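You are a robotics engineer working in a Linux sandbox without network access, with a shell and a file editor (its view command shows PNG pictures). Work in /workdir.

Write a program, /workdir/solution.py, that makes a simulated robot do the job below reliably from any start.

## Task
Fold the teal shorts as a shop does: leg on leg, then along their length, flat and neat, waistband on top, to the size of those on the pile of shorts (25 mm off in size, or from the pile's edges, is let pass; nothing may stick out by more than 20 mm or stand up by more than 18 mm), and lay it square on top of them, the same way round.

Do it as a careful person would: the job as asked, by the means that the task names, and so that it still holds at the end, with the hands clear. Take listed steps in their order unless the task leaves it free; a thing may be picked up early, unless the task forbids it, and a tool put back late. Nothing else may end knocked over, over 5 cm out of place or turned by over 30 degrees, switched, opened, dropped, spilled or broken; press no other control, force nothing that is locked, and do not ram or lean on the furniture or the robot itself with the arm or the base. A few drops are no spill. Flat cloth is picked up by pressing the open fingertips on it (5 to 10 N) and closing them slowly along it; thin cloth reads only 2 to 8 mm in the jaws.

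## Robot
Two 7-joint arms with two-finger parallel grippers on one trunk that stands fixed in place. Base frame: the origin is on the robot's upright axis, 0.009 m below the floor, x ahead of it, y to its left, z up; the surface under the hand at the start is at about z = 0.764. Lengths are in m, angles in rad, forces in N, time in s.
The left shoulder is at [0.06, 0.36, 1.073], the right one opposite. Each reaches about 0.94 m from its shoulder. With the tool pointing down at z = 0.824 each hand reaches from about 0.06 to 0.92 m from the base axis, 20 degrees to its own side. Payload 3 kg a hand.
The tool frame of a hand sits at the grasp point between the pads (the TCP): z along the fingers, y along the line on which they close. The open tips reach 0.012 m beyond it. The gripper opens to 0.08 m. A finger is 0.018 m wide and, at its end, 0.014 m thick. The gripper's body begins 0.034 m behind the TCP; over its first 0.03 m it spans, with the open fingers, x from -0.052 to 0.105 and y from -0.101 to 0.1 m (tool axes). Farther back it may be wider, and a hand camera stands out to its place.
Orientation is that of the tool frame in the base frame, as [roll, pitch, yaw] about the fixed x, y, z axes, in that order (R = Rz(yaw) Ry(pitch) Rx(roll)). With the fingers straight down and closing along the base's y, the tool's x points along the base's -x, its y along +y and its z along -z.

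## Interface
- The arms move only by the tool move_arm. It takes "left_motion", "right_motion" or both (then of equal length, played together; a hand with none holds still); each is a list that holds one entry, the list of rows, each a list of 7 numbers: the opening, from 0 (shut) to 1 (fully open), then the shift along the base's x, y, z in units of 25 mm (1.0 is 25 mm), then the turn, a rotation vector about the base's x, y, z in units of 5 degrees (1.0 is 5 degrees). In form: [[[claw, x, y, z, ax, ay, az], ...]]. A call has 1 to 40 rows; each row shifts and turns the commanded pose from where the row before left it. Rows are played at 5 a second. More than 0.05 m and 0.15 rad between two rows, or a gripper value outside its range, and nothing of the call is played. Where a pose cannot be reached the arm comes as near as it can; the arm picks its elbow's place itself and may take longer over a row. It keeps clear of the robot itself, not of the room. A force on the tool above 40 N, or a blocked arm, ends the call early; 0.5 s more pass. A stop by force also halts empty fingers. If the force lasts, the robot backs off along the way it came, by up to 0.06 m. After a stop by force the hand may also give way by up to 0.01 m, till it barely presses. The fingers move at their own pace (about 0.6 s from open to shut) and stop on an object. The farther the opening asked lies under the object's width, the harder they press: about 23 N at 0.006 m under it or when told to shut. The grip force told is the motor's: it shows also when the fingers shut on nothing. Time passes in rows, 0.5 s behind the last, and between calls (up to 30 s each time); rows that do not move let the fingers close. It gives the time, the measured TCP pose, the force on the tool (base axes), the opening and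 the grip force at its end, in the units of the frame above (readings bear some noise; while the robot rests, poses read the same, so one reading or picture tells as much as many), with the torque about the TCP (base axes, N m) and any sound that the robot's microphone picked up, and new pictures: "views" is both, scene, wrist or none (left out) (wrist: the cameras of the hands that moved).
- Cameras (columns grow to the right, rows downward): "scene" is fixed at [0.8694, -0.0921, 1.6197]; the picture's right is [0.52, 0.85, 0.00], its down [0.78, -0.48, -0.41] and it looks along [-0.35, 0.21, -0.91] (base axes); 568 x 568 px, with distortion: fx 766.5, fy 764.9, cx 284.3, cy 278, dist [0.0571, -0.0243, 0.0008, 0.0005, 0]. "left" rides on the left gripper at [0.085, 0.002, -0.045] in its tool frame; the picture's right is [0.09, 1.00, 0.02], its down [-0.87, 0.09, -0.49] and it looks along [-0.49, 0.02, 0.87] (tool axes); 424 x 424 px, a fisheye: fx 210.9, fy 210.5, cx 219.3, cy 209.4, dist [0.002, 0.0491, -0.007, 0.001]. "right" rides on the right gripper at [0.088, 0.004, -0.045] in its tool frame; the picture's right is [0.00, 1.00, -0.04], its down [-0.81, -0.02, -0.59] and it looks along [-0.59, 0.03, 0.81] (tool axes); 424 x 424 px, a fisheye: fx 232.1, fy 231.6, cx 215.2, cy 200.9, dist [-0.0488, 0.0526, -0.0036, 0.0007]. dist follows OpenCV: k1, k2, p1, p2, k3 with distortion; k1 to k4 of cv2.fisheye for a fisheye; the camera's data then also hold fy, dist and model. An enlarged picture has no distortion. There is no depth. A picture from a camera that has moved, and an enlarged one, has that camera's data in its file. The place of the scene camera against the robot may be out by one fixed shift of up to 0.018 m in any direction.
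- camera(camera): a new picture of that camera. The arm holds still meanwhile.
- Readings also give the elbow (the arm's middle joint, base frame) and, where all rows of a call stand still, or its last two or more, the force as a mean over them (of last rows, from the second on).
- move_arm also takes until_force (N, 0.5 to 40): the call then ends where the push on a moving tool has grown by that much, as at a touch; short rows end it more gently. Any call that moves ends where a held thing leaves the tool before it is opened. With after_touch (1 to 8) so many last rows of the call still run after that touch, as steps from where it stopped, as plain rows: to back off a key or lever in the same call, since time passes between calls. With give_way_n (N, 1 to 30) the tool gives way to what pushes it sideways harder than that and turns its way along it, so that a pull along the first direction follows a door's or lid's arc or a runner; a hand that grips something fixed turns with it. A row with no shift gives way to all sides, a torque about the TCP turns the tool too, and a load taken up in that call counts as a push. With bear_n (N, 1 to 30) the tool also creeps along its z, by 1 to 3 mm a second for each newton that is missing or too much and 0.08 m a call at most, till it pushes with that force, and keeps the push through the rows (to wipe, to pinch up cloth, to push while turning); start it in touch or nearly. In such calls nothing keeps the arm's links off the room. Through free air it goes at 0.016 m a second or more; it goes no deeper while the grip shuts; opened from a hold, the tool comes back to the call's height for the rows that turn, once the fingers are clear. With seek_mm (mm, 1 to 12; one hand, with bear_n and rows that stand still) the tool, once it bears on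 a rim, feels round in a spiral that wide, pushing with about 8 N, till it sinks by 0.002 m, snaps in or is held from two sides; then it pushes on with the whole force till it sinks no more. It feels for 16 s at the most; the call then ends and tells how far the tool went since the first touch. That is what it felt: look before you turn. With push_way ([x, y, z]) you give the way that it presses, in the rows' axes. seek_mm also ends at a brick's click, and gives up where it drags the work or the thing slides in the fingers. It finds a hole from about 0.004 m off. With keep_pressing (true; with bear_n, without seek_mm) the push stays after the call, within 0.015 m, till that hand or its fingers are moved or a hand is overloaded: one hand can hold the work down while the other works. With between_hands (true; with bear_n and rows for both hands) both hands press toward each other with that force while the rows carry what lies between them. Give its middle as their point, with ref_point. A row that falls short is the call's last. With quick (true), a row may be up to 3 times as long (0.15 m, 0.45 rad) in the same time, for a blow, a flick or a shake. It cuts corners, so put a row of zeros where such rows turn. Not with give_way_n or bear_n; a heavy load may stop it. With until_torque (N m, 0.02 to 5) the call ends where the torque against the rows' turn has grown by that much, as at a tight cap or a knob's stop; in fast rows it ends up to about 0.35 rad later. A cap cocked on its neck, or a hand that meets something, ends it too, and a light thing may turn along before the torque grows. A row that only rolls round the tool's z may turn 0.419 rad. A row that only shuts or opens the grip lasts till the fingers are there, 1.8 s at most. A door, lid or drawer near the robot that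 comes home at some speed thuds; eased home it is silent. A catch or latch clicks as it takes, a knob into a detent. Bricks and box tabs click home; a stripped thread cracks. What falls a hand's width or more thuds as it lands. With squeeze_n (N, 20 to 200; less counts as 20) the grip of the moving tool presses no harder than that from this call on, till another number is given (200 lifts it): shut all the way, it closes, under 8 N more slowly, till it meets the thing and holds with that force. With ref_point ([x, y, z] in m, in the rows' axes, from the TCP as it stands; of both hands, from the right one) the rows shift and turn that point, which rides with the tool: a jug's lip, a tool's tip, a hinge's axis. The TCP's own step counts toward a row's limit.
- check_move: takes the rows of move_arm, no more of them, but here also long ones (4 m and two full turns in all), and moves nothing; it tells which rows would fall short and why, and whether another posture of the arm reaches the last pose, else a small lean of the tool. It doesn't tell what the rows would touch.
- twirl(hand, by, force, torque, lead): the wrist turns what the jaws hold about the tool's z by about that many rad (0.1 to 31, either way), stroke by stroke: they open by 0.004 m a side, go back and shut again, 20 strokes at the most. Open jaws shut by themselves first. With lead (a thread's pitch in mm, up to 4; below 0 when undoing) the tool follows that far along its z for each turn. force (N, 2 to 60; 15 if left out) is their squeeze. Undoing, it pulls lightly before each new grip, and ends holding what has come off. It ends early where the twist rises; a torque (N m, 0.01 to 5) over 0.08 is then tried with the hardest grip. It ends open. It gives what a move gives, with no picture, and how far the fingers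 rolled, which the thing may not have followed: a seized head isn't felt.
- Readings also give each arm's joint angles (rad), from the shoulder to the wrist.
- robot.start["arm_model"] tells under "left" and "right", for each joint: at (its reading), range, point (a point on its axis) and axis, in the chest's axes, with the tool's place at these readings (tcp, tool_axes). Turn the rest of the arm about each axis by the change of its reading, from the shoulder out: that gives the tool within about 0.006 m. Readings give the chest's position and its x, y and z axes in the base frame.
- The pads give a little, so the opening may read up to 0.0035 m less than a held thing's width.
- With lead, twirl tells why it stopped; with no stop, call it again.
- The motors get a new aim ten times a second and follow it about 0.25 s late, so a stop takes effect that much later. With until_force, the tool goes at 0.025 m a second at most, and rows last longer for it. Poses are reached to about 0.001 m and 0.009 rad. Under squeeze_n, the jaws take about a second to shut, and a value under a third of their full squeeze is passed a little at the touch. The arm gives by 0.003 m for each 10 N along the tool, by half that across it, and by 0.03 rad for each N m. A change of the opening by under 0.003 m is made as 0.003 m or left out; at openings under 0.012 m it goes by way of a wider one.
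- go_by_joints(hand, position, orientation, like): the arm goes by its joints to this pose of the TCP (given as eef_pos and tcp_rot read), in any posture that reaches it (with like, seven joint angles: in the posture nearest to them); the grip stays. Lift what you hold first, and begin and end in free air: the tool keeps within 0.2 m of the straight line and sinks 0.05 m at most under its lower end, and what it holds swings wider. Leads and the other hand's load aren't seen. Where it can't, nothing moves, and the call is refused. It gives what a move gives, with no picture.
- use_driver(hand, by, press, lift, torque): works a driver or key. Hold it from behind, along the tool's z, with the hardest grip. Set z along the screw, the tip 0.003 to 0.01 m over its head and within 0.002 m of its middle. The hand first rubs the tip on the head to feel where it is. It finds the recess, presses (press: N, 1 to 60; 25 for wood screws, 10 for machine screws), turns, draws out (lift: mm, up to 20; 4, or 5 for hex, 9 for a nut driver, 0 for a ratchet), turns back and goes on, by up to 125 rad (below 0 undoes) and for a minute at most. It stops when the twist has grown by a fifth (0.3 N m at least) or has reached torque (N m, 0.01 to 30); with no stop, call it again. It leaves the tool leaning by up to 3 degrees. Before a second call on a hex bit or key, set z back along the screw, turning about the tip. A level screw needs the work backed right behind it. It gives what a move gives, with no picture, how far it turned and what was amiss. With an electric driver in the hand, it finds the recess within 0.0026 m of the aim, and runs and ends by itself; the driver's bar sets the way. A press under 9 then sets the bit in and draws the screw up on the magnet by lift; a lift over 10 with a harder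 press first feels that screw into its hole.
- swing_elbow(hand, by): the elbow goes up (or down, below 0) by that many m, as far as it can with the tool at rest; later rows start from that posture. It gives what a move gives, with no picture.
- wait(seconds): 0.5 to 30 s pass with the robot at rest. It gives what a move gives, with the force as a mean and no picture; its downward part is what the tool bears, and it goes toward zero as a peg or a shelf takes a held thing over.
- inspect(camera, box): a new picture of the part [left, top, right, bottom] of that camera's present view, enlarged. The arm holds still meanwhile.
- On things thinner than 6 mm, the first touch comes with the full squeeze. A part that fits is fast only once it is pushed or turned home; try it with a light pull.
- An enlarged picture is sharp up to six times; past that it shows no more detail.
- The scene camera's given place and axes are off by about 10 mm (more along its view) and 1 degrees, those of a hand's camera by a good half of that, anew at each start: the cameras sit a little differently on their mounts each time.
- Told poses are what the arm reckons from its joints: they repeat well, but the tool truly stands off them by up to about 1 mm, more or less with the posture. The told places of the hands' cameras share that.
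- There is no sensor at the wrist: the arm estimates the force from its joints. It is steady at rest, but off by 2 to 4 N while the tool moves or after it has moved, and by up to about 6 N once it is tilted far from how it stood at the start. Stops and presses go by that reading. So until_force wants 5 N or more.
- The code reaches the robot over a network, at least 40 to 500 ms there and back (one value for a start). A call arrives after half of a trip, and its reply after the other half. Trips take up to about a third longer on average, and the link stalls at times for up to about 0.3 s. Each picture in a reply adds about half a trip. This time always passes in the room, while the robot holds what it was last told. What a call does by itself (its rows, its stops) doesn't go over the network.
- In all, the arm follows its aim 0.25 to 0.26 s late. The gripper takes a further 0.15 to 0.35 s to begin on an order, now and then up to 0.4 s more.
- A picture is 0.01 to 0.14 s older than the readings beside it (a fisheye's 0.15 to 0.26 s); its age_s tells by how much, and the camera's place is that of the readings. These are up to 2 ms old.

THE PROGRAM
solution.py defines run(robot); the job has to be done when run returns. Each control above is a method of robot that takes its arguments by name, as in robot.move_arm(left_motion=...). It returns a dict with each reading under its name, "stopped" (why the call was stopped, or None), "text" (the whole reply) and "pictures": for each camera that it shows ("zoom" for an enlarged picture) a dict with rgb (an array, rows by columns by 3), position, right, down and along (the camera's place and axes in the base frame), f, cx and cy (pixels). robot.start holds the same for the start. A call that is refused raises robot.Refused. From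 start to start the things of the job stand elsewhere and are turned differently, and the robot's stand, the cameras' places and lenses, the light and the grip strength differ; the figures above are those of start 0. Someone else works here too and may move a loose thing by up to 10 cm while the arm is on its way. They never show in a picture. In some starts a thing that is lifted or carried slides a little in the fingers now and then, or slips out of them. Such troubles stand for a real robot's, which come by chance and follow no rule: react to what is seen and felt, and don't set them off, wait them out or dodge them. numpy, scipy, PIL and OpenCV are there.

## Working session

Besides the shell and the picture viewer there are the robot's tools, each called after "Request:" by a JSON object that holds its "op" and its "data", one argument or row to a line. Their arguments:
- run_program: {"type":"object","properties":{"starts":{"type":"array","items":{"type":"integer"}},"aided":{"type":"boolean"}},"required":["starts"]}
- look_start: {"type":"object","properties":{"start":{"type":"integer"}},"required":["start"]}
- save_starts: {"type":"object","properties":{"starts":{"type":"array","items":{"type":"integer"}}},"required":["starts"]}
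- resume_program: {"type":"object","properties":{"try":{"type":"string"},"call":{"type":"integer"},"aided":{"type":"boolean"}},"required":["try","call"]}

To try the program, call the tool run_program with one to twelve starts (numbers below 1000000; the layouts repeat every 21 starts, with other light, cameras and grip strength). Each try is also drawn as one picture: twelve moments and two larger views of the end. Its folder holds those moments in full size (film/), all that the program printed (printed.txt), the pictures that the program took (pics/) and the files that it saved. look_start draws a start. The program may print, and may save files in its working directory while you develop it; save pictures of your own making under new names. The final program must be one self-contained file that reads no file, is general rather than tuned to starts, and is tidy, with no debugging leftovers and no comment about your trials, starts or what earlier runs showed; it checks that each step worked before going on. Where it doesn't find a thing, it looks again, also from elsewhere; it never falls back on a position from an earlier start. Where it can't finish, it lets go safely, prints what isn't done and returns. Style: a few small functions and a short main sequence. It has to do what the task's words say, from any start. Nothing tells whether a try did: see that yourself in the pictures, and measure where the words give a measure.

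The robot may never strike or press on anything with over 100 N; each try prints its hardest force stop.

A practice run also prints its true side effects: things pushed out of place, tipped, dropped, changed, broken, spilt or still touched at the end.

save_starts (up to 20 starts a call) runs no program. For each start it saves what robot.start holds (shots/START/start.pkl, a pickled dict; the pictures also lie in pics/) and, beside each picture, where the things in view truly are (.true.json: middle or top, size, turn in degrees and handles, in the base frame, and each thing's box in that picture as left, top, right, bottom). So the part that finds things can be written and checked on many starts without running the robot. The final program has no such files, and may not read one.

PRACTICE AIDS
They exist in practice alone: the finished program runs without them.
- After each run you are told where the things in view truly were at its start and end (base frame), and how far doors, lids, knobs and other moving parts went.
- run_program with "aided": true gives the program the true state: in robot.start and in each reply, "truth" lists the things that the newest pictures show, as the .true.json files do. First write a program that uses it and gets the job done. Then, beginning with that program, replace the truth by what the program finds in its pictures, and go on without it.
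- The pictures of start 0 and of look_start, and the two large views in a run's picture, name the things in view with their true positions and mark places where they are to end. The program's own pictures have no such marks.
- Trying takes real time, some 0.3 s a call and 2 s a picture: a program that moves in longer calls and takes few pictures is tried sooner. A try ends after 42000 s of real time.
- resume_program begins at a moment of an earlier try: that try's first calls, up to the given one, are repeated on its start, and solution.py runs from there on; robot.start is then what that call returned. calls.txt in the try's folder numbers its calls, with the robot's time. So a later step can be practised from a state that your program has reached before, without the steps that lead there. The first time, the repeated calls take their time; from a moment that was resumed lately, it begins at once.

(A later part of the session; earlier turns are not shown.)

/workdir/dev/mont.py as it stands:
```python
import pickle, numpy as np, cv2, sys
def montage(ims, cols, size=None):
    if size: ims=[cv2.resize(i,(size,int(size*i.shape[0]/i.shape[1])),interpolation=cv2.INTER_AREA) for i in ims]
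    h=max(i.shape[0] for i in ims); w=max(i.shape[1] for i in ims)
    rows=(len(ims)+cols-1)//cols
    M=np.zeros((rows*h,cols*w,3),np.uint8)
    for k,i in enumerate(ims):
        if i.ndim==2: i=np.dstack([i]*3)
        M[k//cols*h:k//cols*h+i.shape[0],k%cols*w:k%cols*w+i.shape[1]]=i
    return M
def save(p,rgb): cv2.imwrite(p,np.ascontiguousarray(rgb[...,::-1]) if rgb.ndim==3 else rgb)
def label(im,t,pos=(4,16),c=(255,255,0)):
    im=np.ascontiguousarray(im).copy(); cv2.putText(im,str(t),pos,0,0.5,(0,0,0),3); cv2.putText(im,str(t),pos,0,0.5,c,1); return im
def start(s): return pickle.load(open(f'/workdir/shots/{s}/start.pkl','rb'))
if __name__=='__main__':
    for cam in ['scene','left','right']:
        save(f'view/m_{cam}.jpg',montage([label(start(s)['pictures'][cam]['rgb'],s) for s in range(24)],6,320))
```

```bash
cd /workdir && sed -n 470,930p solution.py
```

```text
            spot = placed(PILE_MIDDLE, pose)
    if arms.pile is None:
        raise Trouble("the pile was not found")


def find_shorts(arms, y):
    """Map of the shorts from above the free part of the table, or else from elsewhere."""
    for spot in ((0.65, y), (0.6, 0.55), (0.55, 0.1), (0.8, y)):
        arms.move(arms.over("left", spot, 0.36))
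        with suppress(Trouble):
            return arms.shorts("left")
    return arms.shorts("right")


def survey(arms):
    """Find the table's height by touch, and its near edge and the pile by sight."""
    arms.table = NOMINAL_TABLE
    cloth = points_of(find_shorts(arms, 0.25))
    arms.table = feel_table(arms, (0.62, cloth[:, 1].max() + 0.15))
    true_up_camera(arms, "left", at(corner(cloth, 150, 0.03), arms.table + 0.02))
    edges = []
    for spot in ((0.52, 0.28), (0.46, 0.2), (0.56, 0.36)):
        arms.move(arms.over("left", spot, 0.38))
        edges.append(find_table_edge(arms.picture("left"), arms.table)[0])
    arms.edge = np.median(edges, axis=0)
    locate_pile(arms)
    true_up_camera(arms, "right", at(on_pile(arms, 0.015, -0.255), arms.table + PILE_HEIGHT))


# ---------------------------------------------------------------- spreading the shorts out

# Ways to take the cloth. For each hand: the bearing of its corner, and its yaw.
HEAP = {"left": (100, -30), "right": (-145, 30)}
ENDS = {"left": (120, -30), "right": (-118, 30)}
NEAR_CORNERS = {"left": (140, -90), "right": (-140, 90)}
DIAGONAL = {"left": (55, -20), "right": (-140, 30)}


def within_reach(arms, hand, mask):
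    """The points of the cloth that a hand can pinch."""
    cloth = points_of(mask)
    cloth = cloth[(cloth[:, 0] > edge_x(arms, cloth[:, 1]) + 0.025)
                  & (np.linalg.norm(cloth - shoulder(hand)[:2], axis=1) < 0.83)]
    if len(cloth) < 30:
        raise Trouble("the shorts lie out of reach")
    return cloth


def two_corners(arms, mask, hold):
    """Bearings and places of the corners of a hold, chosen more to the sides if the hands need the room."""
    for share in np.linspace(0, 1, 5):
        towards = {hand: (1 - share) * hold[hand][0] + share * 90 * SIDE[hand] for hand in HANDS}
        spots = {hand: corner(within_reach(arms, hand, mask), towards[hand], 0.018) for hand in HANDS}
        if spots["left"][1] - spots["right"][1] > 0.19:
            return towards, spots
    raise Trouble("the shorts lie too bunched for two hands")


def take_corners(arms, mask, hold):
    """Pinch two outer corners of the cloth, each after a close look."""
    towards, spots = two_corners(arms, mask, hold)
    turn = np.clip(bearing(spots["left"] - spots["right"]) - 90, -20, 20) if hold is NEAR_CORNERS else 0
    inward = heading(turn) * (hold is NEAR_CORNERS)

    def poses(hands, height):
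        return {hand: reaching(hand, at(spots[hand], arms.table + height), hold[hand][1] + turn) for hand in hands}
    for depth, opening in ((0.018, 0.55), (0.02, 0.75), (0.028, 0.9)):
        hands = [hand for hand in HANDS if hand not in arms.holding]
        arms.move(poses(hands, 0.2))
        for hand in hands:
            cloth = within_reach(arms, hand, arms.shorts(hand))
            spots[hand] = corner(cloth, towards[hand], depth) - [0, 0.004 * SIDE[hand]]
        if spots["left"][1] - spots["right"][1] < 0.175 or near_pile(arms, spots["right"] + [0, 0.015]):
            raise Trouble("there is no room to pinch the corners")
        if arms.pinch(poses(hands, 0.01), opening, inward):
            return
        arms.let_go(set(hands) - arms.holding)
        inward = 0 * X
    raise Trouble("a corner could not be pinched")


def abreast(arms, x, height, span):
    """Both hands side by side over the lane, their pads facing the robot."""
    spots = {hand: at((x, lane(arms) + SIDE[hand] * span / 2), arms.table + height) for hand in HANDS}
    return {hand: reaching(hand, spots[hand] + max(0, span / 2 - 0.22) * Y, -80 * SIDE[hand]) for hand in HANDS}


def stretch(arms):
    """Lift the cloth by both hands and part them till it is taut. Gives their distance."""
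    arms.move(arms.raised(HANDS, 0.14), abreast(arms, 0.58, 0.52, max(0.2, arms.span() - 0.04)))
    arms.move(abreast(arms, 0.58, 0.52, 0.66), step=0.008, until_force=5, may_touch=True)
    return arms.span()


def check_lie(arms):
    """Make sure that the cloth will not slide off the table and does not lie twisted or out of reach."""
    arms.move(arms.over("right", (0.62, lane(arms) - 0.2), 0.34, 45))
    cloth = points_of(arms.shorts("right"))
    depth = cloth[:, 0] - edge_x(arms, cloth[:, 1])
    area, breadth = (depth > 0).sum() * MAP_CELL ** 2, (abs(depth - 0.02) < MAP_CELL / 2).sum() * MAP_CELL
    if breadth > 0.15 and area < 0.11:
        raise Trouble("too much of the shorts hangs over the edge")
    if cloth[:, 0].min() > 0.66:
        raise Trouble("the shorts have not unfurled")


def draw_over_edge(arms, span, whole):
    """Draw the hanging cloth over the table's edge, which smooths it: all of it, or its upper part."""
    edge = edge_x(arms, lane(arms))
    path = [(edge - 0.07, 0.54), (edge - 0.07, 0.09), (edge + 0.16, 0.07)]
    path += [(0.8, 0.09), (0.85, 0.18), (0.85, 0.1)] if whole else [(np.clip(0.77, edge + 0.285, edge + 0.315), 0.05)]
    arms.move(*[abreast(arms, x, height, span) for x, height in path], step=0.04)
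    arms.let_go(["right"])
    check_lie(arms)
    arms.let_go(["left"])
    arms.move(arms.over("right", (0.58, -0.15), 0.25, 60))


def spread(arms, first_holds):
    """Regrasp and lay out the shorts till they lie open, waistband away. Gives their pose."""
    mask, spans = find_shorts(arms, lane(arms)), [0]
    for hold in [*first_holds, *[NEAR_CORNERS] * 7]:
        if all(0.4 < span < 0.49 for span in spans[-2:]):  # twice by a side seam
            hold = DIAGONAL
        elif hold is NEAR_CORNERS and math.dist(*two_corners(arms, mask, hold)[1].values()) < 0.27:  # one leg's hem
            hold = ENDS
        take_corners(arms, mask, hold)
        spans.append(stretch(arms))
        if hold is HEAP or (hold is NEAR_CORNERS and 0.29 < spans[-1] < 0.39):
            draw_over_edge(arms, 0.97 * spans[-1], whole=False)
        else:
            draw_over_edge(arms, max(0.2, 0.85 * spans[-1]), whole=True)
        mask = find_shorts(arms, lane(arms))
        pose = find_open_shorts(mask, edge_x(arms, lane(arms)))
        if pose is not None:
            return pose
    raise Trouble("the shorts could not be spread out")


def step_aside(arms, hands):
    """Let go, and take the hands up and out to their own sides."""
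    arms.let_go(hands, 0.7)
    arms.move({hand: reaching(hand, at((0.5, 0.55 * SIDE[hand]), arms.table + 0.35), -60 * SIDE[hand])
               for hand in hands})


def trail_out(arms):
    """Hang what is held from one hand and trail it down across the lane, well on the table."""
    y = lane(arms)
    x = edge_x(arms, y) + 0.2
    hand = min(arms.holding)
    arms.move(arms.raised(HANDS, max(0, arms.table + 0.4 - max(arms.position(each)[2] for each in HANDS))))
    step_aside(arms, [OTHER[hand]])
    yaw = -60 * SIDE[hand]
    trail = [((x, y + aside * SIDE[hand]), height) for aside, height in ((-0.15, 0.6), (-0.1, 0.33), (0.16, 0.12))]
    arms.move(*[arms.over(hand, spot, height, yaw) for spot, height in [(arms.position(hand), 0.55), *trail]])
    step_aside(arms, [hand])


def pick_up(arms, towards):
    """Pinch the shorts, wherever they lie, by their outermost corner towards a bearing."""
    for depth in (0.02, 0.03, 0.04):
        step_aside(arms, HANDS)
        mask = find_shorts(arms, lane(arms) - 0.15)
        spot = corner(points_of(mask), towards, depth)
        hand = "right" if spot[1] < 0 or math.dist(spot, shoulder("right")[:2]) < 0.78 else "left"
        spot = corner(within_reach(arms, hand, mask), towards, depth)
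        step_aside(arms, [OTHER[hand]])
        look_down(arms, hand, spot, 0.25, -30 * SIDE[hand])
        spot = corner(within_reach(arms, hand, arms.shorts(hand)), towards, depth)
        base = (PILE_HEIGHT + 0.002) * (abs(unplaced(spot, arms.pile) - PILE_MIDDLE) < 0.15).all()
        if arms.pinch(arms.over(hand, spot, 0.01, bearing(spot - shoulder(hand)[:2])), 0.7, base=base):
            return
    raise Trouble("the shorts could not be picked up")


def start_afresh(arms, attempt):
    """Bring the shorts to lie drawn out across the lane, by another corner at each attempt."""
    if not arms.holding:
        pick_up(arms, (120, -100, -150, -70)[attempt % 4])
    trail_out(arms)
    locate_pile(arms)


# ---------------------------------------------------------------- folding

def side_seam(arms, pose, hand):
    """The point of the side seam just below the waistband's left or right corner."""
    side, turn = SIDE[hand], pose[2]
    look_down(arms, "left", placed([-0.08, 0.18 * side], pose), 0.2, turn)
    cloth = points_of(arms.shorts("left", 0.015))
    ring = cloth[abs(np.linalg.norm(cloth - corner(cloth, turn + 35 * side, 0), axis=1) - 0.07) < 0.002]
    if len(ring) < 5:
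        raise Trouble("the side seam was not found")
    return at(corner(ring, turn + 110 * side, 0), 0)


def unroll_seam(arms, seam, turn):
    """Let the side seam go and undo the pinch's crease: one finger holds the cloth, the other opens over it."""
    rotation, inward = tool(turn, 2, turn - 90), heading(turn + 90)
    arms.grip(["left"], 0.35)
    arms.move(arms.shifted(["left"], 0.04 * Z))
    arms.opening["left"] = 0.16
    arms.move(*[{"left": (at(seam + 0.045 * inward, arms.table + tip_drop(rotation, 0.16) + height), rotation)}
                for height in (0.04, 0.002)], step=0.012)
    shift = (-0.224 * inward).tolist()
    arms.play({"left": [[opening, *shift, 0, 0, 0] for opening in (0.3, 0.44, 0.58, 0.72, 0.86, 1)]})
    arms.let_go(["left"], 1)


def fold_leg_on_leg(arms, pose):
    """Carry the left end of the waist onto the right one, within the right hand's reach. Gives where both lie."""
    turn = pose[2]
    end = side_seam(arms, pose, "right") + 0.029 * heading(turn + 90) - 0.003 * heading(turn)
    for depth in (0.008, 0.012, 0.016):
        start = side_seam(arms, pose, "left") - depth * heading(turn + 90)
        if arms.pinch(arms.over("left", start, 0.01, turn), 0.5):
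            break
        arms.let_go(["left"])
    else:
        raise Trouble("the side seam could not be pinched")
    arms.move(*[arms.over("left", start + (end - start) * (1 - np.cos(angle)) / 2, 0.022 + 0.14 * np.sin(angle), turn)
                for angle in np.radians(range(30, 181, 30))], step=0.03)
    too_far = end[0] - np.sqrt(max(0.805 ** 2 - (end[1] + 0.37) ** 2, 0.3))
    if too_far > 0.004:
        arms.move(arms.over("left", end, 0.0145, turn), step=0.004, until_force=12, may_touch=True)
        arms.move(arms.shifted(["left"], -too_far * X), step=0.01)
    end = arms.position("left")
    unroll_seam(arms, end, turn)
    return end


def take_folded_waist(arms, end):
    """Pinch the folded waistband: its fold with the left hand, both corners with the right. Gives its taut span."""
    middle = end + [-0.01, 0.07, 0]
    for depth in (0.007, 0.01, 0.014):
        look_down(arms, "left", middle, 0.28, 0)
        cloth = points_of(arms.shorts("left", 0.015))
        cloth = cloth[np.linalg.norm(cloth - middle[:2] - [0.09, 0], axis=1) < 0.16]
        if len(cloth) < 300:
            raise Trouble("the folded waist is not in sight")
        fold, corners = at(corner(cloth, 30, 0), 0), at(corner(cloth, -45, 0), 0)
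        breadth, turn = np.linalg.norm(fold - corners), bearing(fold - corners) - 90
        if not 0.15 < breadth < 0.215:
            raise Trouble("the waist does not lie corner on corner")
        insets = {"left": 0.013, "right": np.clip(breadth - 0.022, 0.142, 0.165)}
        poses = {hand: (at(fold - insets[hand] * heading(turn + 90) - depth * heading(turn), arms.table + 0.15),
                        tool(turn - 90 * SIDE[hand], 17, turn - 102 * SIDE[hand])) for hand in HANDS}
        arms.move({"left": poses["left"]})
        if arms.pinch(poses, 0.75, -heading(turn), base=-0.0007) and arms.width("right") > BOTH_CORNERS:
            return arms.span() + 0.005 + max(0, 0.18 - breadth) / 2
        arms.let_go(HANDS)
        park_right(arms)
    raise Trouble("the folded waist could not be pinched")


def waist_hold(arms, fold, span, height, tilt):
    """Both hands on the folded waist. They lean towards each other, and ahead as far as the reach asks."""
    across = span * (np.cos(np.radians(tilt)) * Y + np.sin(np.radians(tilt)) * Z)
    for effort in np.arange(0, 3, 0.05):
        share, back = min(effort, 1), 0.05 * max(effort - 1, 0)
        left = at(fold, arms.table + max(height, 0.03 + 0.045 * share)) - back * X
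        leans = {"left": 25 * share * X - 22 * Y, "right": 42 * share * X + 22 * Y}
        poses = {hand: (position, tool(-90 * SIDE[hand], np.linalg.norm(leans[hand]), bearing(leans[hand])))
                 for hand, position in zip(HANDS, (left, left - across))}
        if all(overreach(hand, position, rotation.apply(Z)) < 0.007 for hand, (position, rotation) in poses.items()):
            break
    return poses


def smooth_legs(arms, span):
    """Draw the legs over the table's edge so that they lie flat on each other. Gives the middle of that place."""
    y = max(0.16, *placed(FOLDED[:2], arms.pile)[:, 1] + [0.3, 0.23])
    edge = edge_x(arms, y - 0.12)
    path = [(0.1, 0.5, 6), (-0.07, 0.52, 6), (-0.07, 0.09, 0), (0.16, 0.07, 0), (0.27, 0.07, 0), (0.35, 0.04, 0)]
    arms.move(arms.raised(HANDS, 0.14), *[waist_hold(arms, (edge + x, y), span, *rest) for x, *rest in path],
              step=0.04)
    if arms.width("right") < BOTH_CORNERS:
        raise Trouble("a waist corner slipped out of the fingers")
    arms.let_go(HANDS)
    park_right(arms)
    return edge + 0.17, y - 0.12


def find_flat_shorts(arms, middle):
    """Pose of the centre fold's end at the waistband, once the legs lie on each other."""
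    look_down(arms, "left", middle, 0.3, 0)
    cloth = points_of(arms.shorts("left"))
    end = corner(cloth, 35, 0)
    xs = end[0] - np.arange(0.04, 0.265, 0.01)
    strips = [cloth[abs(cloth[:, 0] - x) < 0.005, 1] for x in xs]
    if not all(map(len, strips)):
        raise Trouble("the shorts do not lie at full length")
    slope, offset = np.polyfit(xs, [strip.max() for strip in strips], 1)
    pose = (end[0], offset + slope * end[0], bearing([1, slope]), 1)
    along, across = unplaced(cloth, pose).T
    if abs(pose[2]) > 20 or across.max() > 0.03:
        raise Trouble("the centre fold does not lie straight")
    top = np.percentile(along[abs(across + 0.09) < 0.05], 96) + 0.012
    waist, breadth = (-np.percentile(across[abs(along - top + down) < 0.015], 1) for down in (0.03, UPPER_PART))
    if not (0.15 < waist < 0.215 and 0.2 < breadth < 0.297):
        raise Trouble("the legs do not lie on each other")
    return (*placed([top, 0], pose), *pose[2:])


def fingertips(arms, hand, spot, height, yaw):
    """The pose that brings a hand's lowest fingertip to a height above the table."""
    position, rotation = arms.over(hand, spot, height + 0.025, yaw)[hand]
    return {hand: (at(position, arms.table + height + tip_drop(rotation, arms.opening[hand])), rotation)}


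def pat(arms, hand, spots, height):
    """Press the cloth down to a height above the table at each of some spots."""
    arms.opening[hand] = 0.15
    half_turn, turn = -100 * SIDE[hand], -185 * SIDE[hand]
    arms.move(arms.over(hand, spots[0], 0.18, half_turn), fingertips(arms, hand, spots[0], height + 0.1, turn))
    arms.move(*[fingertips(arms, hand, spot, height + lift, turn) for spot in spots for lift in (0.045, 0, 0, 0.045)],
              step=0.03)
    arms.move(arms.raised([hand], 0.06), arms.over(hand, spots[-1], 0.22, half_turn))


def wipe_flat(arms, pose):
    """Hold the centre fold down and brush out towards the side seam, which turns a curled edge back."""
    arms.opening.update(left=0.6, right=0.6)

    def tips(hand, along, across, height):
        rotation = tool(pose[2] - 90 * SIDE[hand], 18, pose[2] - 90 * SIDE[hand])
        return {hand: (at(placed([along, across], pose), arms.table + height + tip_drop(rotation, 0.6)), rotation)}
    arms.move(tips("left", -0.16, -0.012, 0.1))
    arms.move(tips("right", -0.16, -0.25, 0.1))
    for along in (-0.16, -0.26, edge_x(arms, pose[1] - 0.2) + 0.03 - placed([0, -0.2], pose)[0]):
        hold = max(along, -0.26)
        arms.move(tips("left", hold, -0.012, 0.04) | tips("right", along, -0.15, 0.04))
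        arms.move(tips("left", hold, -0.012, 0.001) | tips("right", along, -0.15, 0.008),
                  tips("right", along, -0.205 + 0.25 * along, 0.008), step=0.015)
        arms.move(arms.raised(HANDS, 0.04))
    arms.move(arms.raised(HANDS, 0.08))
    park_right(arms)


def crease_centre_fold(arms, pose):
    """Pat the waistband and the centre fold down."""
    spots = [*[(-0.02, across) for across in np.arange(-0.16, -0.03, 0.035)],
             *[(along, -0.014) for along in np.arange(-0.02, -0.28, -0.032)]]
    pat(arms, "left", placed(spots, pose), 0.003)


def take_cross_fold(arms, pose):
    """Gather both legs against the near fingers at both ends of the cross fold."""
    spots = {hand: placed(FOLD_GRIPS[hand] - [UPPER_PART, 0], pose) for hand in HANDS}
    if any(x < edge_x(arms, y) + 0.042 for x, y in spots.values()):
        raise Trouble("the shorts do not lie far enough on the table")
    poses = {hand: (at(spots[hand], arms.table + 0.15), tool(pose[2] - 90 * SIDE[hand], 2, pose[2] - 90 * SIDE[hand]))
             for hand in HANDS}
    arms.move({"left": poses["left"]})
    if not arms.pinch(poses, 0.97, -heading(pose[2]), base=-0.0023) or min(map(arms.width, HANDS)) < BOTH_LEGS:
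        raise Trouble("both legs could not be pinched up together")


# ---------------------------------------------------------------- laying them on the pile

# Ways of the cross fold over the pile: along it, height above it, and the leans of the left and the right hand.
HANG = [(0.02, 0.28, 40, 30)]
SWING_OUT = [(0.205, 0.28, 58, 40), (0.22, 0.24, 58, 40), (0.2, 0.15, 58, 35), (0.12, 0.13, 45, 30)]
SET_DOWN = [(0.06, 0.08, 32, 30), (0.023, 0.03, 30, 30)]
WITHDRAW = [(-0.015, 0.06, 30, 30), (-0.015, 0.15, 30, 30)]


def carry_fold(arms, path, **options):
    turn = arms.pile[2]
    arms.move(*[{hand: (at(on_pile(arms, *1.02 * FOLD_GRIPS[hand] + [along, 0.002]), arms.table + PILE_HEIGHT + height),
                        tool(turn - 90 * SIDE[hand], lean, towards))
                 for hand, lean, towards in zip(HANDS, leans, (-33, turn))} for along, height, *leans in path],
              **options)


def lay_on_pile(arms):
    """Lift the cross fold so that both parts hang from it, and trail them onto the pile from its far side."""
    arms.move(arms.raised(HANDS, 0.29), step=0.04)
    carry_fold(arms, HANG, step=0.035)
    if min(map(arms.width, HANDS)) < BOTH_LEGS:
        raise Trouble("a leg slipped out of the fingers")
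    arms.robot.wait(seconds=1)
    carry_fold(arms, SWING_OUT, step=0.1, quick=True)
    carry_fold(arms, SET_DOWN, step=0.02)
    arms.grip(HANDS, 0.4)
    carry_fold(arms, WITHDRAW, step=0.035)
    arms.move(arms.over("left", (0.6, 0.35), 0.3, -80))
    arms.unwind("right")


def see_folded(arms, allowed):
    """Map of the folded shorts, and how far their near, right, far and left edges lie from those of the pile."""
    look_down(arms, "right", placed(PILE_MIDDLE, arms.pile) - [0, 0.09], 0.31, 90)
    mask = arms.shorts("right", PILE_HEIGHT + 0.012)
    off = np.percentile(unplaced(points_of(mask), arms.pile), [0.2, 99.8], axis=0) - BOUNDS
    if abs(off).max() > allowed or abs(off[1] - off[0]).max() > allowed:
        raise Trouble("the shorts do not lie square on the pile")
    return mask, off.ravel()


def pat_flat(arms):
    """Pat the folded shorts down over their middle and along their edges."""
    inner = (outside(see_folded(arms, 0.05)[0]) < -0.012).astype(np.uint8)
    rim = max(cv2.findContours(inner.T, cv2.RETR_EXTERNAL, cv2.CHAIN_APPROX_NONE)[0], key=len)[::10, 0]
    middle = [on_pile(arms, *spot) for spot in ((0.18, -0.16), (0.09, -0.2), (0.09, -0.09), (0.18, -0.08))]
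    pat(arms, "right", [*middle, *MAP_ORIGIN + MAP_CELL * rim], PILE_HEIGHT + 0.005)


def draw_out_hems(arms):
    """Stroke the hems outwards if they end short of the pile's right edge."""
    for _ in range(3):
        short = see_folded(arms, 0.05)[1][1]
        if short < 0.012:
            return
        spots = np.linspace(on_pile(arms, 0.155, -0.243), on_pile(arms, 0.153 - 0.3 * short, -0.248 - short), 5)
        stroke = [(spots[0], 0.1), *[(spot, -0.003) for spot in (spots[0], *spots, spots[-1])], (spots[-1], 0.06)]
        arms.move(*[fingertips(arms, "right", spot, PILE_HEIGHT + lift, 90) for spot, lift in stroke], step=0.03)


# ---------------------------------------------------------------- the job

def fold_onto_pile(arms, first_holds):
    """Spread the shorts out, fold them twice and lay them on the pile. Gives how far their edges lie from its edges."""
    corners = fold_leg_on_leg(arms, spread(arms, first_holds))
    middle = smooth_legs(arms, take_folded_waist(arms, corners))
    wipe_flat(arms, find_flat_shorts(arms, middle))
    crease_centre_fold(arms, find_flat_shorts(arms, middle))
    locate_pile(arms)
    park_right(arms)
    take_cross_fold(arms, find_flat_shorts(arms, middle))
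    lay_on_pile(arms)
    pat_flat(arms)
    draw_out_hems(arms)
    return see_folded(arms, 0.02)[1]


def give_up(arms):
    with suppress(Trouble, arms.robot.Refused):
        if arms.holding:
            trail_out(arms)
    with suppress(Trouble, arms.robot.Refused):
        step_aside(arms, HANDS)
    print("Not done: the teal shorts do not lie neatly folded on the pile.")


def run(robot):
    arms = Arms(robot)
    for attempt in range(ATTEMPTS):
        try:
            untouched = arms.pile is None
            if untouched:
                survey(arms)
            else:
                start_afresh(arms, attempt)
            off = fold_onto_pile(arms, [HEAP, ENDS] if untouched else [ENDS])
            print(f"The teal shorts lie folded on the pile, within {1000 * abs(off).max():.0f} mm of its edges.")
            return
        except (Trouble, robot.Refused) as trouble:
            print("A step has not worked:", trouble)
    give_up(arms)
```

```bash
cd /workdir && ls runs/075_start105/film runs/075_start105/pics | head -80 && python -c "
from PIL import Image
import glob
print(Image.open('runs/075_start105/film.png').size)
for f in sorted(glob.glob('runs/075_start105/film/*')): print(f, Image.open(f).size)
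"
```

```text
runs/075_start105/film:
00_0s.png
01_21s.png
02_44s.png
03_67s.png
04_94s.png
05_121s.png
06_151s.png
07_181s.png
08_234s.png
09_275s.png
10_351s.png
11_412s.png

runs/075_start105/pics:
000_left.json
000_left.png
000_right.json
000_right.png
000_scene.json
000_scene.png
002_left.json
002_left.png
012_left.json
012_left.png
016_left.json
016_left.png
018_left.json
018_left.png
021_left.json
021_left.png
023_left.json
023_left.png
026_right.json
026_right.png
028_right.json
028_right.png
032_right.json
032_right.png
036_right.json
036_right.png
038_left.json
038_left.png
041_left.json
041_left.png
042_right.json
042_right.png
058_right.json
058_right.png
065_left.json
065_left.png
067_left.json
067_left.png
068_right.json
068_right.png
084_right.json
084_right.png
090_left.json
090_left.png
093_left.json
093_left.png
094_right.json
094_right.png
108_right.json
108_right.png
114_left.json
114_left.png
116_left.json
116_left.png
118_left.json
118_left.png
137_left.json
137_left.png
152_left.json
152_left.png
170_left.json
170_left.png
178_right.json
178_right.png
181_left.json
(1280, 1000)
runs/075_start105/film/00_0s.png (640, 400)
runs/075_start105/film/01_21s.png (640, 400)
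runs/075_start105/film/02_44s.png (640, 400)
runs/075_start105/film/03_67s.png (640, 400)
runs/075_start105/film/04_94s.png (640, 400)
runs/075_start105/film/05_121s.png (640, 400)
runs/075_start105/film/06_151s.png (640, 400)
runs/075_start105/film/07_181s.png (640, 400)
runs/075_start105/film/08_234s.png (640, 400)
runs/075_start105/film/09_275s.png (640, 400)
runs/075_start105/film/10_351s.png (640, 400)
runs/075_start105/film/11_412s.png (640, 400)
```

View /workdir/runs/075_start112/film.png

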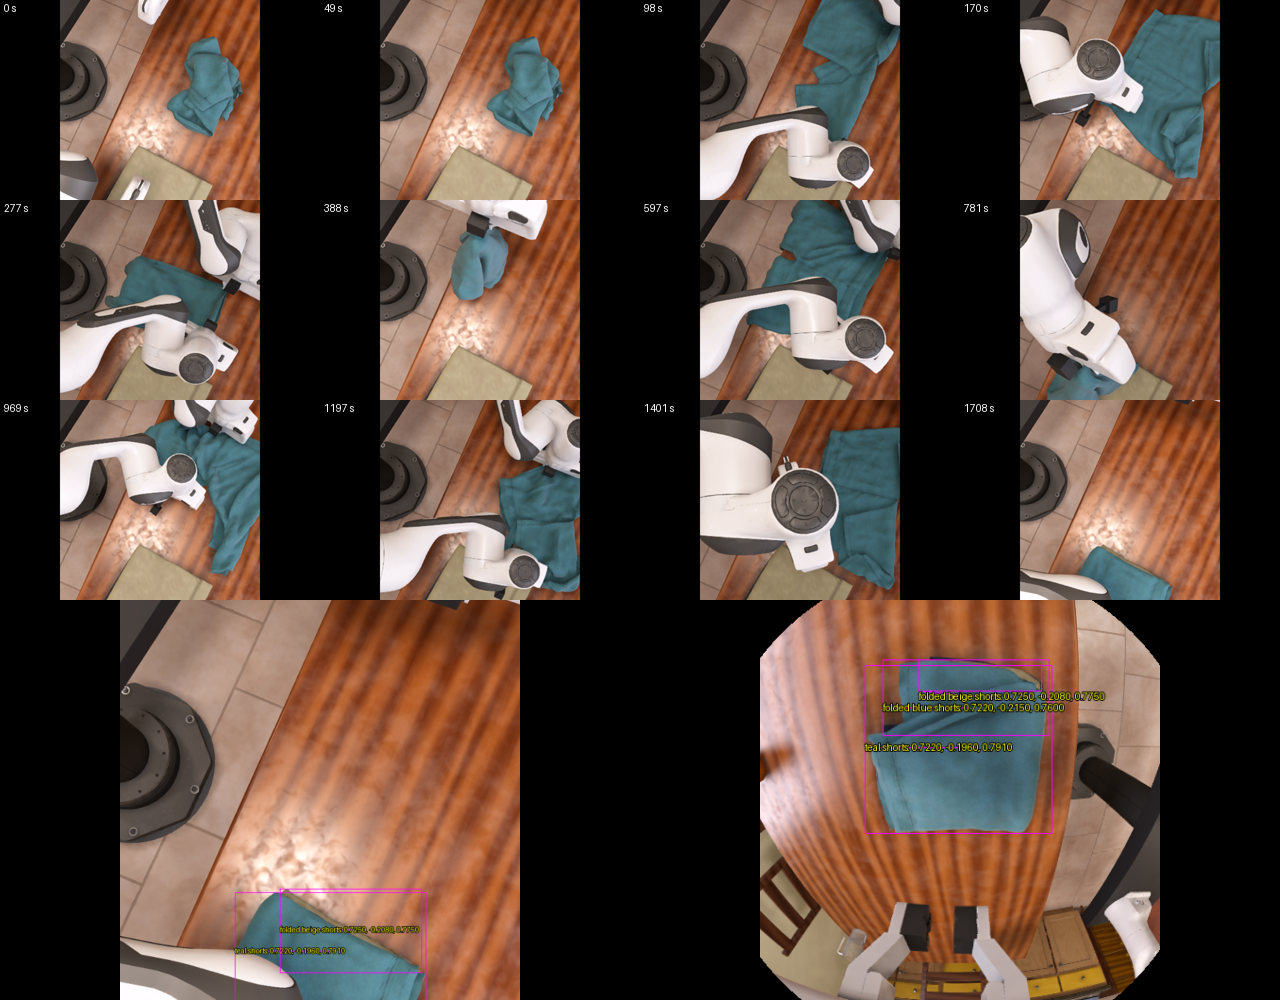

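```bash
cd /workdir && cat runs/075_start105/pics/178_right.json && tail -5 runs/075_start105/calls.txt && cat > dev/ends.py <<'E'
"end pictures of unaided runs: ends.py RUN"
import sys, glob, json, cv2, numpy as np
sys.path[:0]=['/workdir/dev','/workdir']
from mont import *
ims=[]
for d in sorted(glob.glob(f'/workdir/runs/{sys.argv[1]}_start*'),key=lambda d:int(d.split('start')[1])):
    f=sorted(glob.glob(d+'/pics/*_right.png'),key=lambda f:int(f.split('/')[-1].split('_')[0]))[-1]
    im=cv2.imread(f)[...,::-1][30:280,90:340]
    ims.append(label(cv2.resize(im,(450,450),interpolation=cv2.INTER_CUBIC),d.split('start')[1]))
save('/workdir/view/a.jpg',montage(ims,4))
E
python dev/ends.py 075
```

```text
{"position": [0.7542, -0.2999, 1.1093], "right": [-0.9973, 0.0644, 0.0345], "down": [0.0726, 0.8289, 0.5547], "along": [0.0072, 0.5557, -0.8313], "f": 206.4, "cx": 202.3, "cy": 207.3, "fy": 206.0, "dist": [0.0021, 0.0496, 0.0006, 0.001], "model": "fisheye", "age_s": 0.242}174 409.1 s move_arm
175 410.5 s move_arm
176 410.6 s camera
177 411.5 s move_arm
178 411.6 s camera
```

View /workdir/view/a.jpg

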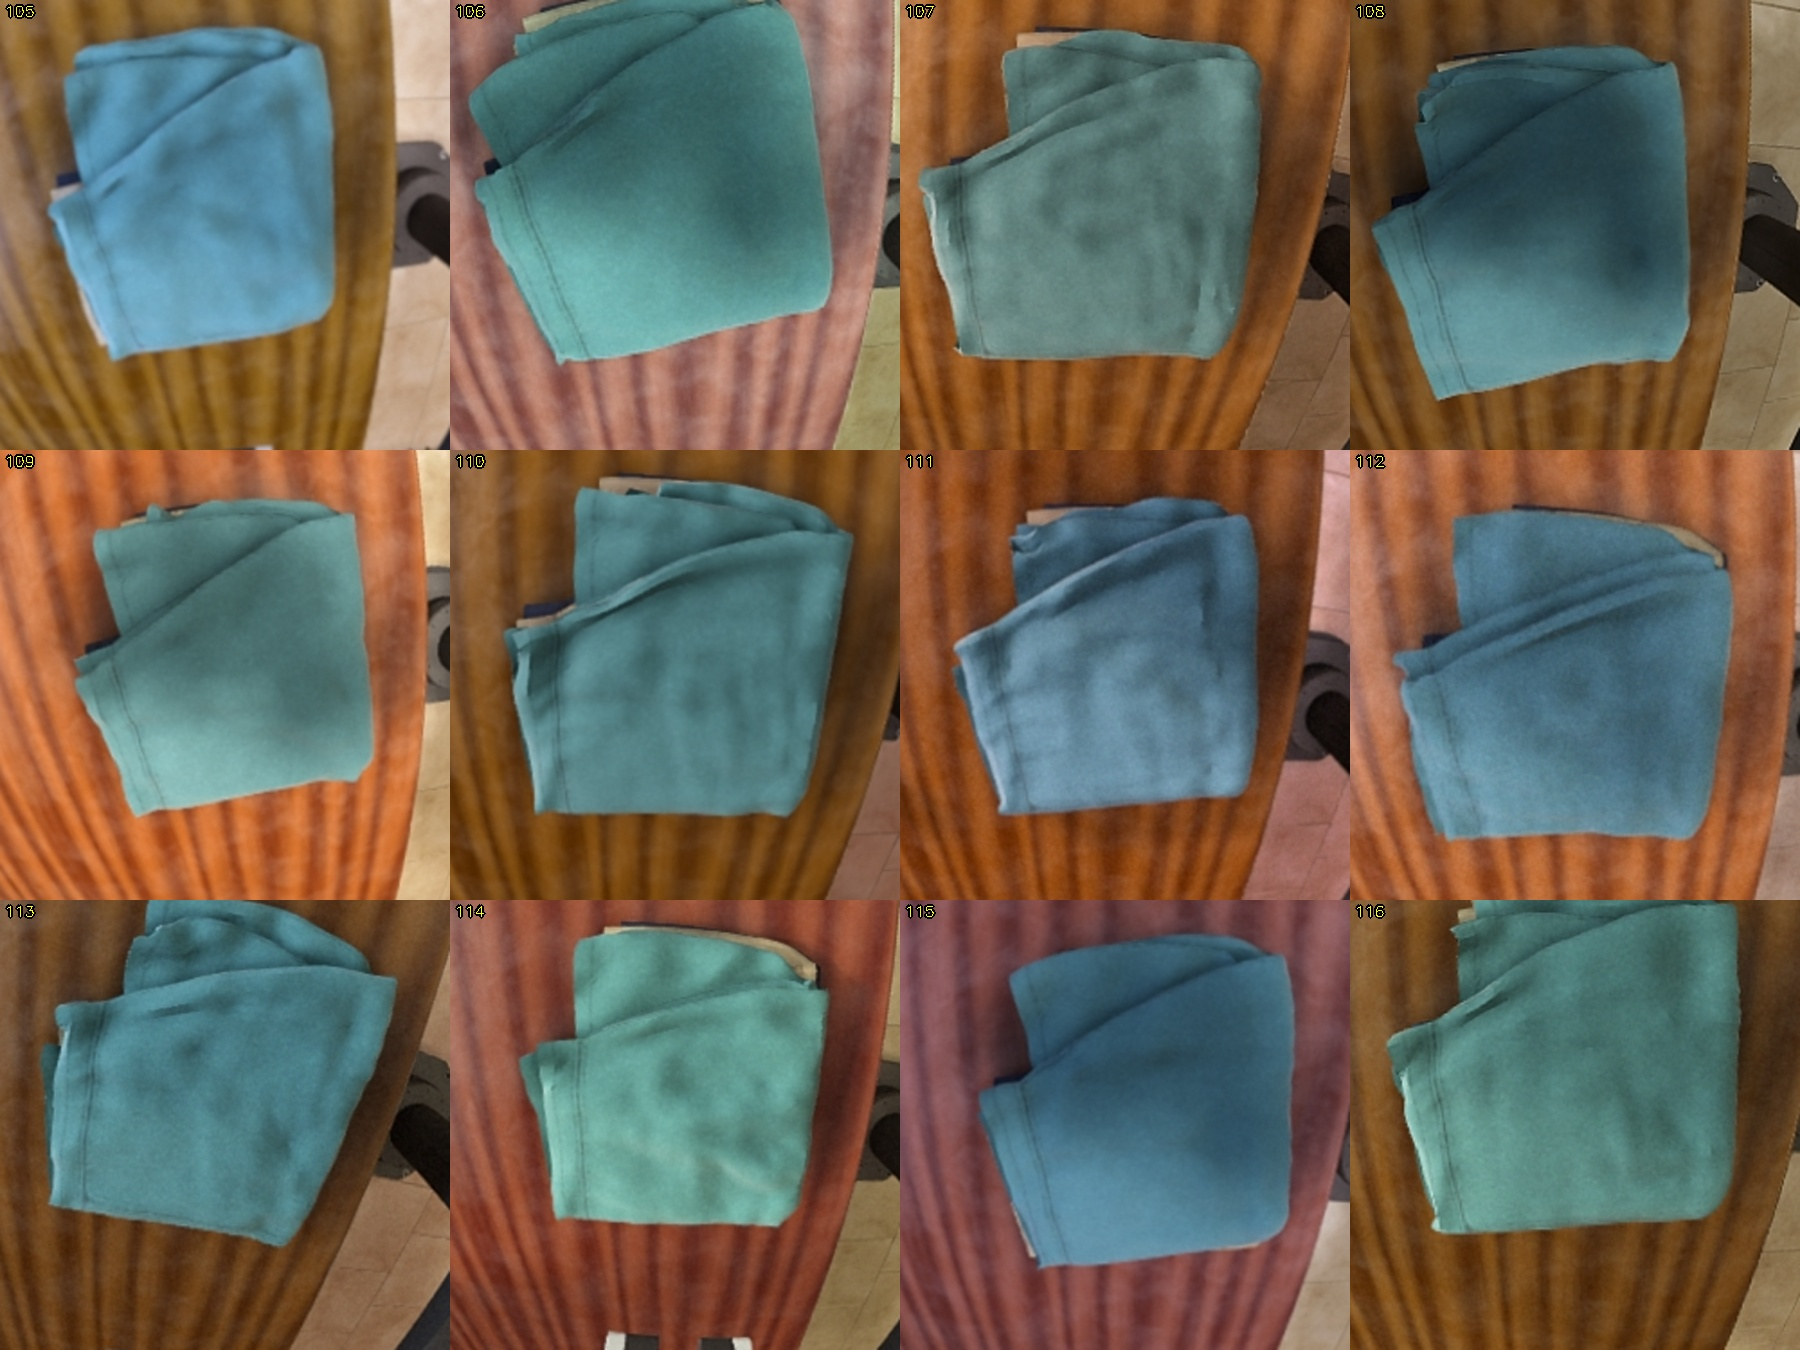

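```bash
cd /workdir && cat > dev/allpics.py <<'E'
"all pictures of an unaided try: allpics.py DIR cols size from to"
import sys, glob, json, cv2, numpy as np
sys.path[:0]=['/workdir/dev','/workdir']
from mont import *
n=int(sys.argv[3]); ims=[]
for f in sorted(glob.glob(f'/workdir/runs/{sys.argv[1]}/pics/*.png'),key=lambda f:int(f.split('/')[-1].split('_')[0])):
    k=int(f.split('/')[-1].split('_')[0])
    if int(sys.argv[4])<=k<=int(sys.argv[5]):
        ims.append(label(cv2.resize(cv2.imread(f)[...,::-1],(n,n),interpolation=cv2.INTER_AREA),f.split('/')[-1][:-4]))
print(len(ims))
save('/workdir/view/a.jpg',montage(ims,int(sys.argv[2])))
E
ls runs/075_start112/pics/*.png | wc -l; wc -l runs/075_start112/calls.txt; python dev/allpics.py 075_start112 10 190 30 2000
```

```text
122
709 runs/075_start112/calls.txt
112
```

View /workdir/view/a.jpg

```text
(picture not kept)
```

```bash
cd /workdir && ls src dev && cat mk.sh fin.sh && cat src/z_dev.py && grep -n "# DEV" src/*.py | head -40 && cat dev/sum.sh
```

```text
dev:
__pycache__
al.py
allpics.py
chain.py
ends.py
ev.py
fin.py
hang.py
ik.py
lib.py
mont.py
nc.py
pc.py
pics.py
piles.pkl
rm.py
scan.py
show.py
sides.py
sub.py
sum.sh
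t1.py
t2.py
top.py
ts.sh
wp.py

src:
a_head.py
b_arms.py
c_job.py
exp.py
exp_fold.py
restore.py
z_dev.py
cd /workdir; cat src/a_head.py src/b_arms.py src/c_job.py $1 src/z_dev.py > solution.py; python -c "import solution"; date
cd /workdir; cat src/a_head.py src/b_arms.py src/c_job.py | grep -v '# DEV$' > solution.py; python -c "import solution"; python -m pyflakes solution.py 2>/dev/null; awk 'length>120{print FILENAME": "FNR": "length}' solution.py; wc -l solution.py; date

# ================= development wrapper
import os as _os, time as _time, pickle as _pickle, traceback as _tb, sys as _sys
START=int(_os.getcwd().split('start')[-1].split('_')[0]) if 'start' in _os.getcwd() else 0
_EV=[]; LIMIT=2400
def LOG(*a):
    with open('log.txt','a') as f: f.write(' '.join(str(np.round(x,3).tolist()) if isinstance(x,(np.ndarray,float)) else str(x) for x in a)+'\n')
print=LOG
class _Proxy:
    def __init__(s,r):
        s.r=r; s.start=r.start; s.Refused=r.Refused; s.t0=_time.time(); s.n=0; s.truth={}
        if 'left_eef_pos' not in s.start: s.start=r.wait(seconds=0.5)
    def __getattr__(s,name):
        def call(**kw):
            who='/'.join([f.name for f in _tb.extract_stack()[:-1] if f.filename==_tb.extract_stack()[-1].filename and f.name not in('run','move','play','picture','_p','shorts','look_down','go','<dictcomp>')][-3:])
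            if _time.time()-s.t0>LIMIT and 'stretch' in who: raise TimeoutError()
            try: r=getattr(s.r,name)(**kw)
            except s.r.Refused as e: LOG('REFUSED',name,who,str(e)[:200]); raise
            s.n+=1
            if r.get('pictures'): s.truth={t['name'].split()[-2]:t for t in r.get('truth',[]) if len(t['name'].split())>1}
            if 'left_eef_pos' in r:
                extra=[l for l in r['text'].split('\n') if not l.startswith(('left_','right_','t:','chest','stop','left joints','right joints'))]
                LOG(f"#{s.n} {_time.time()-s.t0:.0f}|{r['t']:.0f} {who}",*[f"{h[0]}({' '.join('%.3f'%v for v in r[h+'_eef_pos'])}) F{np.linalg.norm(r[h+'_contact_force']):.0f} w{r[h+'_width']*1e3:.1f}" for h in HANDS],(r['stopped'] or '')[:160],str(extra)[:260] if extra else '')
                _EV.append(('read',s.n,who,{k:v for k,v in r.items() if k.startswith(('left_','right_'))}))
            for c,p in (r.get('pictures') or {}).items():
                _EV.append(('pic',s.n,who,c,dict(p,position=p['position']-_A.rotation(c).apply(_A.camera_error[c])) if c in HANDS else dict(p),s.truth))
            return r
        return call
_pinch=Arms.pinch
def _p(self,poses,*a,**k):
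    _EV.append(('pinch',{h:(p,R.as_matrix()) for h,(p,R) in poses.items()})); return _pinch(self,poses,*a,**k)
Arms.pinch=_p
_init=Arms.__init__
def _i(self,*a):
    global _A; _A=self; _init(self,*a)
Arms.__init__=_i
_run=run
def run(robot):
    try: _run(_Proxy(robot))
    except Exception as e: LOG('EXC',[(f.name,f.lineno) for f in _tb.extract_tb(e.__traceback__)][1:],repr(e))
    _pickle.dump(dict(ev=_EV,table=_A.table,edge=_A.edge,pile=_A.pile,cam=_A.camera_error),open('ev.pkl','wb'))
src/a_head.py:236:    print("open", pose[3], np.percentile(errors(pose), [50, 90, 100]))  # DEV
src/c_job.py:43:        print("camera", hand, slip / 2, likeness)  # DEV
src/c_job.py:69:            print("pile", pose, quality)  # DEV
src/c_job.py:166:    print("span", arms.span())  # DEV
src/c_job.py:176:    print("on top", area, breadth)  # DEV
src/c_job.py:301:    print("too far", too_far)  # DEV
src/c_job.py:321:        print("waist", breadth, turn)  # DEV
src/c_job.py:379:    print("flat", np.array(pose), top, waist, breadth, end[0] - edge_x(arms, end[1] - 0.2))  # DEV
src/c_job.py:463:    arms.picture("right")  # DEV
src/c_job.py:465:    arms.picture("right")  # DEV
src/c_job.py:478:    print("R", (1e3 * off).round().astype(int).ravel())  # DEV
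for r in $(ls -d /workdir/runs/$(printf %03d $1)_* | sort -t t -k3 -n); do echo ${r##*start}: $(grep -v -E "^(#|pile|open|${2:-zzz})" $r/log.txt | sed 's/A step has not worked:/!!/; s/0\./\./g; s/EXC.*Timeout/Timeout/' | cut -c1-200) $(grep -o '[a-z_/]* l(.*hand out of reach,.*' $r/log.txt | sed 's/ l(.*\[.//; s/hand out of reach, approached as far as the arm can: row [0-9]*//' | cut -c1-130); done
```

```bash
cd /workdir && d=$(ls -d runs/074_* | head -1); ls $d; grep -n -i "cross\|lay_on\|hang" $d/log.txt | head -20; grep -n camera runs/075_start112/calls.txt | sed -n 26,34p
```

```text
calls.txt
ev.pkl
film
film.png
log.txt
pics
printed.txt
solution.py
3:#4 7|9 survey/feel_table l(0.619 0.612 0.764) F2 w80.1 r(0.609 -0.088 1.119) F1 w80.1 stopped in row 20 (left hand): the force on the tool changed by as much as was asked; the commanded pose now lies on the row's line, as far along as the tool go 
5:#6 9|12 survey/feel_table l(0.619 0.611 0.764) F1 w80.1 r(0.609 -0.088 1.119) F1 w80.1 stopped in row 7 (left hand): the force on the tool changed by as much as was asked; the commanded pose now lies on the row's line, as far along as the tool got 
32:#41 388|75 fold_onto_pile/spread/stretch l(0.581 0.622 1.272) F3 w4.6 r(0.581 0.115 1.272) F4 w3.8 stopped in row 30 (left hand): the force on the tool changed by as much as was asked; the commanded pose now lies on the row's line, as far along as the tool go 
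70:#81 1125|160 fold_onto_pile/spread/stretch l(0.580 0.478 1.272) F2 w3.2 r(0.580 0.141 1.272) F3 w3.2 stopped in row 6 (left hand): the force on the tool changed by as much as was asked; the commanded pose now lies on the row's line, as far along as the tool got 
138:#149 2165|324 fold_onto_pile/take_cross_fold l(0.612 0.256 0.903) F0 w11.9 r(0.580 -0.248 1.001) F1 w47.6  
139:#150 2167|328 fold_onto_pile/take_cross_fold/pinch l(0.612 0.255 0.787) F1 w77.7 r(0.611 0.058 0.789) F2 w77.7  
140:#151 2178|329 fold_onto_pile/take_cross_fold/pinch l(0.613 0.254 0.768) F13 w77.3 r(0.611 0.060 0.769) F10 w77.7  
141:#152 2231|332 fold_onto_pile/take_cross_fold/pinch l(0.580 0.252 0.770) F12 w8.8 r(0.578 0.061 0.769) F10 w7.7  
142:#153 2244|333 take_cross_fold/pinch/grip l(0.580 0.253 0.770) F11 w8.8 r(0.578 0.061 0.769) F12 w7.7  
143:#154 2269|334 fold_onto_pile/take_cross_fold/pinch l(0.578 0.253 0.778) F2 w8.0 r(0.576 0.059 0.778) F2 w7.7  
144:#155 2309|336 fold_onto_pile/lay_on_pile l(0.578 0.254 1.069) F4 w7.7 r(0.576 0.060 1.069) F5 w7.7  
145:#156 2367|339 fold_onto_pile/lay_on_pile/carry_fold l(0.618 -0.028 1.063) F5 w7.3 r(0.632 -0.223 1.064) F9 w7.3  
146:#157 2395|340 fold_onto_pile/lay_on_pile l(0.617 -0.029 1.063) F5 w7.3 r(0.632 -0.223 1.063) F8 w7.3  
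147:#159 2492|344 fold_onto_pile/lay_on_pile/carry_fold l(0.717 -0.017 0.914) F7 w6.6 r(0.734 -0.212 0.914) F8 w7.3  
148:#161 2593|346 fold_onto_pile/lay_on_pile/carry_fold l(0.622 -0.027 0.815) F7 w6.6 r(0.638 -0.224 0.813) F9 w7.3  
149:#162 2691|349 fold_onto_pile/lay_on_pile/grip l(0.623 -0.029 0.817) F2 w32.5 r(0.639 -0.223 0.815) F1 w32.2  
150:#163 2712|350 fold_onto_pile/lay_on_pile/carry_fold l(0.584 -0.023 0.929) F2 w32.5 r(0.598 -0.235 0.930) F1 w32.2  
151:#164 2714|353 fold_onto_pile/lay_on_pile l(0.599 0.350 1.053) F1 w32.5 r(0.598 -0.234 0.930) F2 w32.2  
190:#208 3883|475 fold_onto_pile/take_corners/pinch l(0.682 0.551 0.772) F3 w44.1 r(0.591 0.275 0.772) F1 w44.4 stopped in row 5 (left hand): the force on the tool changed by as much as was asked; the commanded pose now lies on the row's line, as far along as the tool got 
246:#269 4621|603 fold_onto_pile/start_afresh/pinch l(0.646 0.542 0.780) F4 w55.6 r(0.500 -0.549 1.103) F1 w56.0 stopped in row 5 (left hand): the force on the tool changed by as much as was asked; the commanded pose now lies on the row's line, as far along as the tool got 
113:113 254.5 s camera
126:126 289.8 s camera
141:141 325.1 s camera
148:148 358.0 s camera
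151:151 364.5 s camera
167:167 401.9 s camera
169:169 405.2 s camera
171:171 409.1 s camera
172:172 409.6 s camera
```

```bash
cd /workdir && for d in runs/07[0-4]_*; do [ -f $d/log.txt ] && echo -n "${d#runs/}: " && grep -B1 -A1 "^#[0-9]* [0-9|]* fold_onto_pile/lay_on_pile l(.* 1\.0[5-9].) F.* w[0-9]\.[0-9] " $d/log.txt | grep -o "w[0-9.]*[0-9]" | tr -d w | head -6 | tr '\n' ' '; echo; done | grep -v ": $" | paste - - ; sed -n 149,160p runs/075_start112/calls.txt; grep -h "not worked" runs/07[0-4]_*/log.txt runs/075_*/printed.txt | sort | uniq -c | sort -rn | cut -c1-150
```

```text
072_start44: 6.8 8.1 6.5 7.4 6.2 7.4 	072_start46: 8.4 9.8 8.2 9.8 7.9 9.4 
072_start47: 6.9 7.6 6.9 7.6 6.9 7.4 	072_start50: 7.7 7.7 7.7 7.7 7.5 7.5 
072_start52: 7.6 7.6 7.6 7.6 7.6 7.6 	072_start54: 8.6 7.9 8.3 7.9 7.6 7.9 
072_start56: 8.4 8.4 8.4 8.4 7.9 8.4 	072_start58: 6.6 6.6 6.6 6.6 6.6 6.3 
072_start61: 6.5 6.5 6.5 6.5 6.5 6.2 	073_start44: 6.5 8.1 6.2 8.1 6.2 7.7 
073_start45: 8.2 8.8 8.2 8.8 7.8 8.5 	073_start47: 8.7 9.4 8.5 9.2 8.3 8.0 
073_start53: 6.4 8.6 6.4 8.6 6.4 7.4 	073_start56: 7.9 8.4 7.9 8.4 7.7 7.9 
073_start63: 6.1 7.5 6.1 7.3 6.0 7.3 	073_start69: 8.5 7.1 8.5 7.1 8.3 7.0 
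073_start70: 8.7 10.2 8.7 10.2 8.7 9.3 	073_start76: 8.2 8.2 8.0 8.2 7.9 7.8 
073_start78: 6.6 7.0 6.6 7.0 6.6 7.0 	073_start83: 7.5 7.9 7.5 7.9 7.4 7.7 
074_start101: 8.0 7.7 7.7 7.7 7.3 7.3 	074_start102: 8.4 8.4 8.4 8.4 8.4 8.4 
074_start83: 6.6 7.5 6.8 7.5 6.5 7.2 	074_start85: 8.0 12.3 7.8 6.5 7.2 6.3 
074_start86: 6.8 7.8 6.8 7.8 6.8 7.6 	074_start92: 10.2 8.0 10.2 7.7 10.2 7.7 
074_start93: 7.4 5.9 7.4 5.9 7.3 5.9 	074_start96: 10.7 9.0 10.7 9.0 10.4 8.7 
074_start98: 10.1 8.4 9.9 8.4 9.9 8.2 	
149 360.7 s move_arm
150 364.2 s move_arm
151 364.5 s camera
152 367.7 s move_arm
153 370.9 s move_arm
154 372.7 s move_arm
155 375.6 s move_arm
156 376.6 s move_arm
157 378.9 s move_arm
158 381.4 s move_arm
159 383.0 s move_arm
160 384.4 s move_arm
     23 A step has not worked: the shorts lie out of reach
      4 A step has not worked: the shorts do not lie square on the pile
      4 A step has not worked: the cloth slipped out of the fingers
      3 A step has not worked: a pose is out of reach
      2 A step has not worked: the legs do not lie on each other
      2 A step has not worked: both legs could not be pinched up together
      2 A step has not worked: a corner could not be pinched
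      1 A step has not worked: a leg slipped out of the fingers
```

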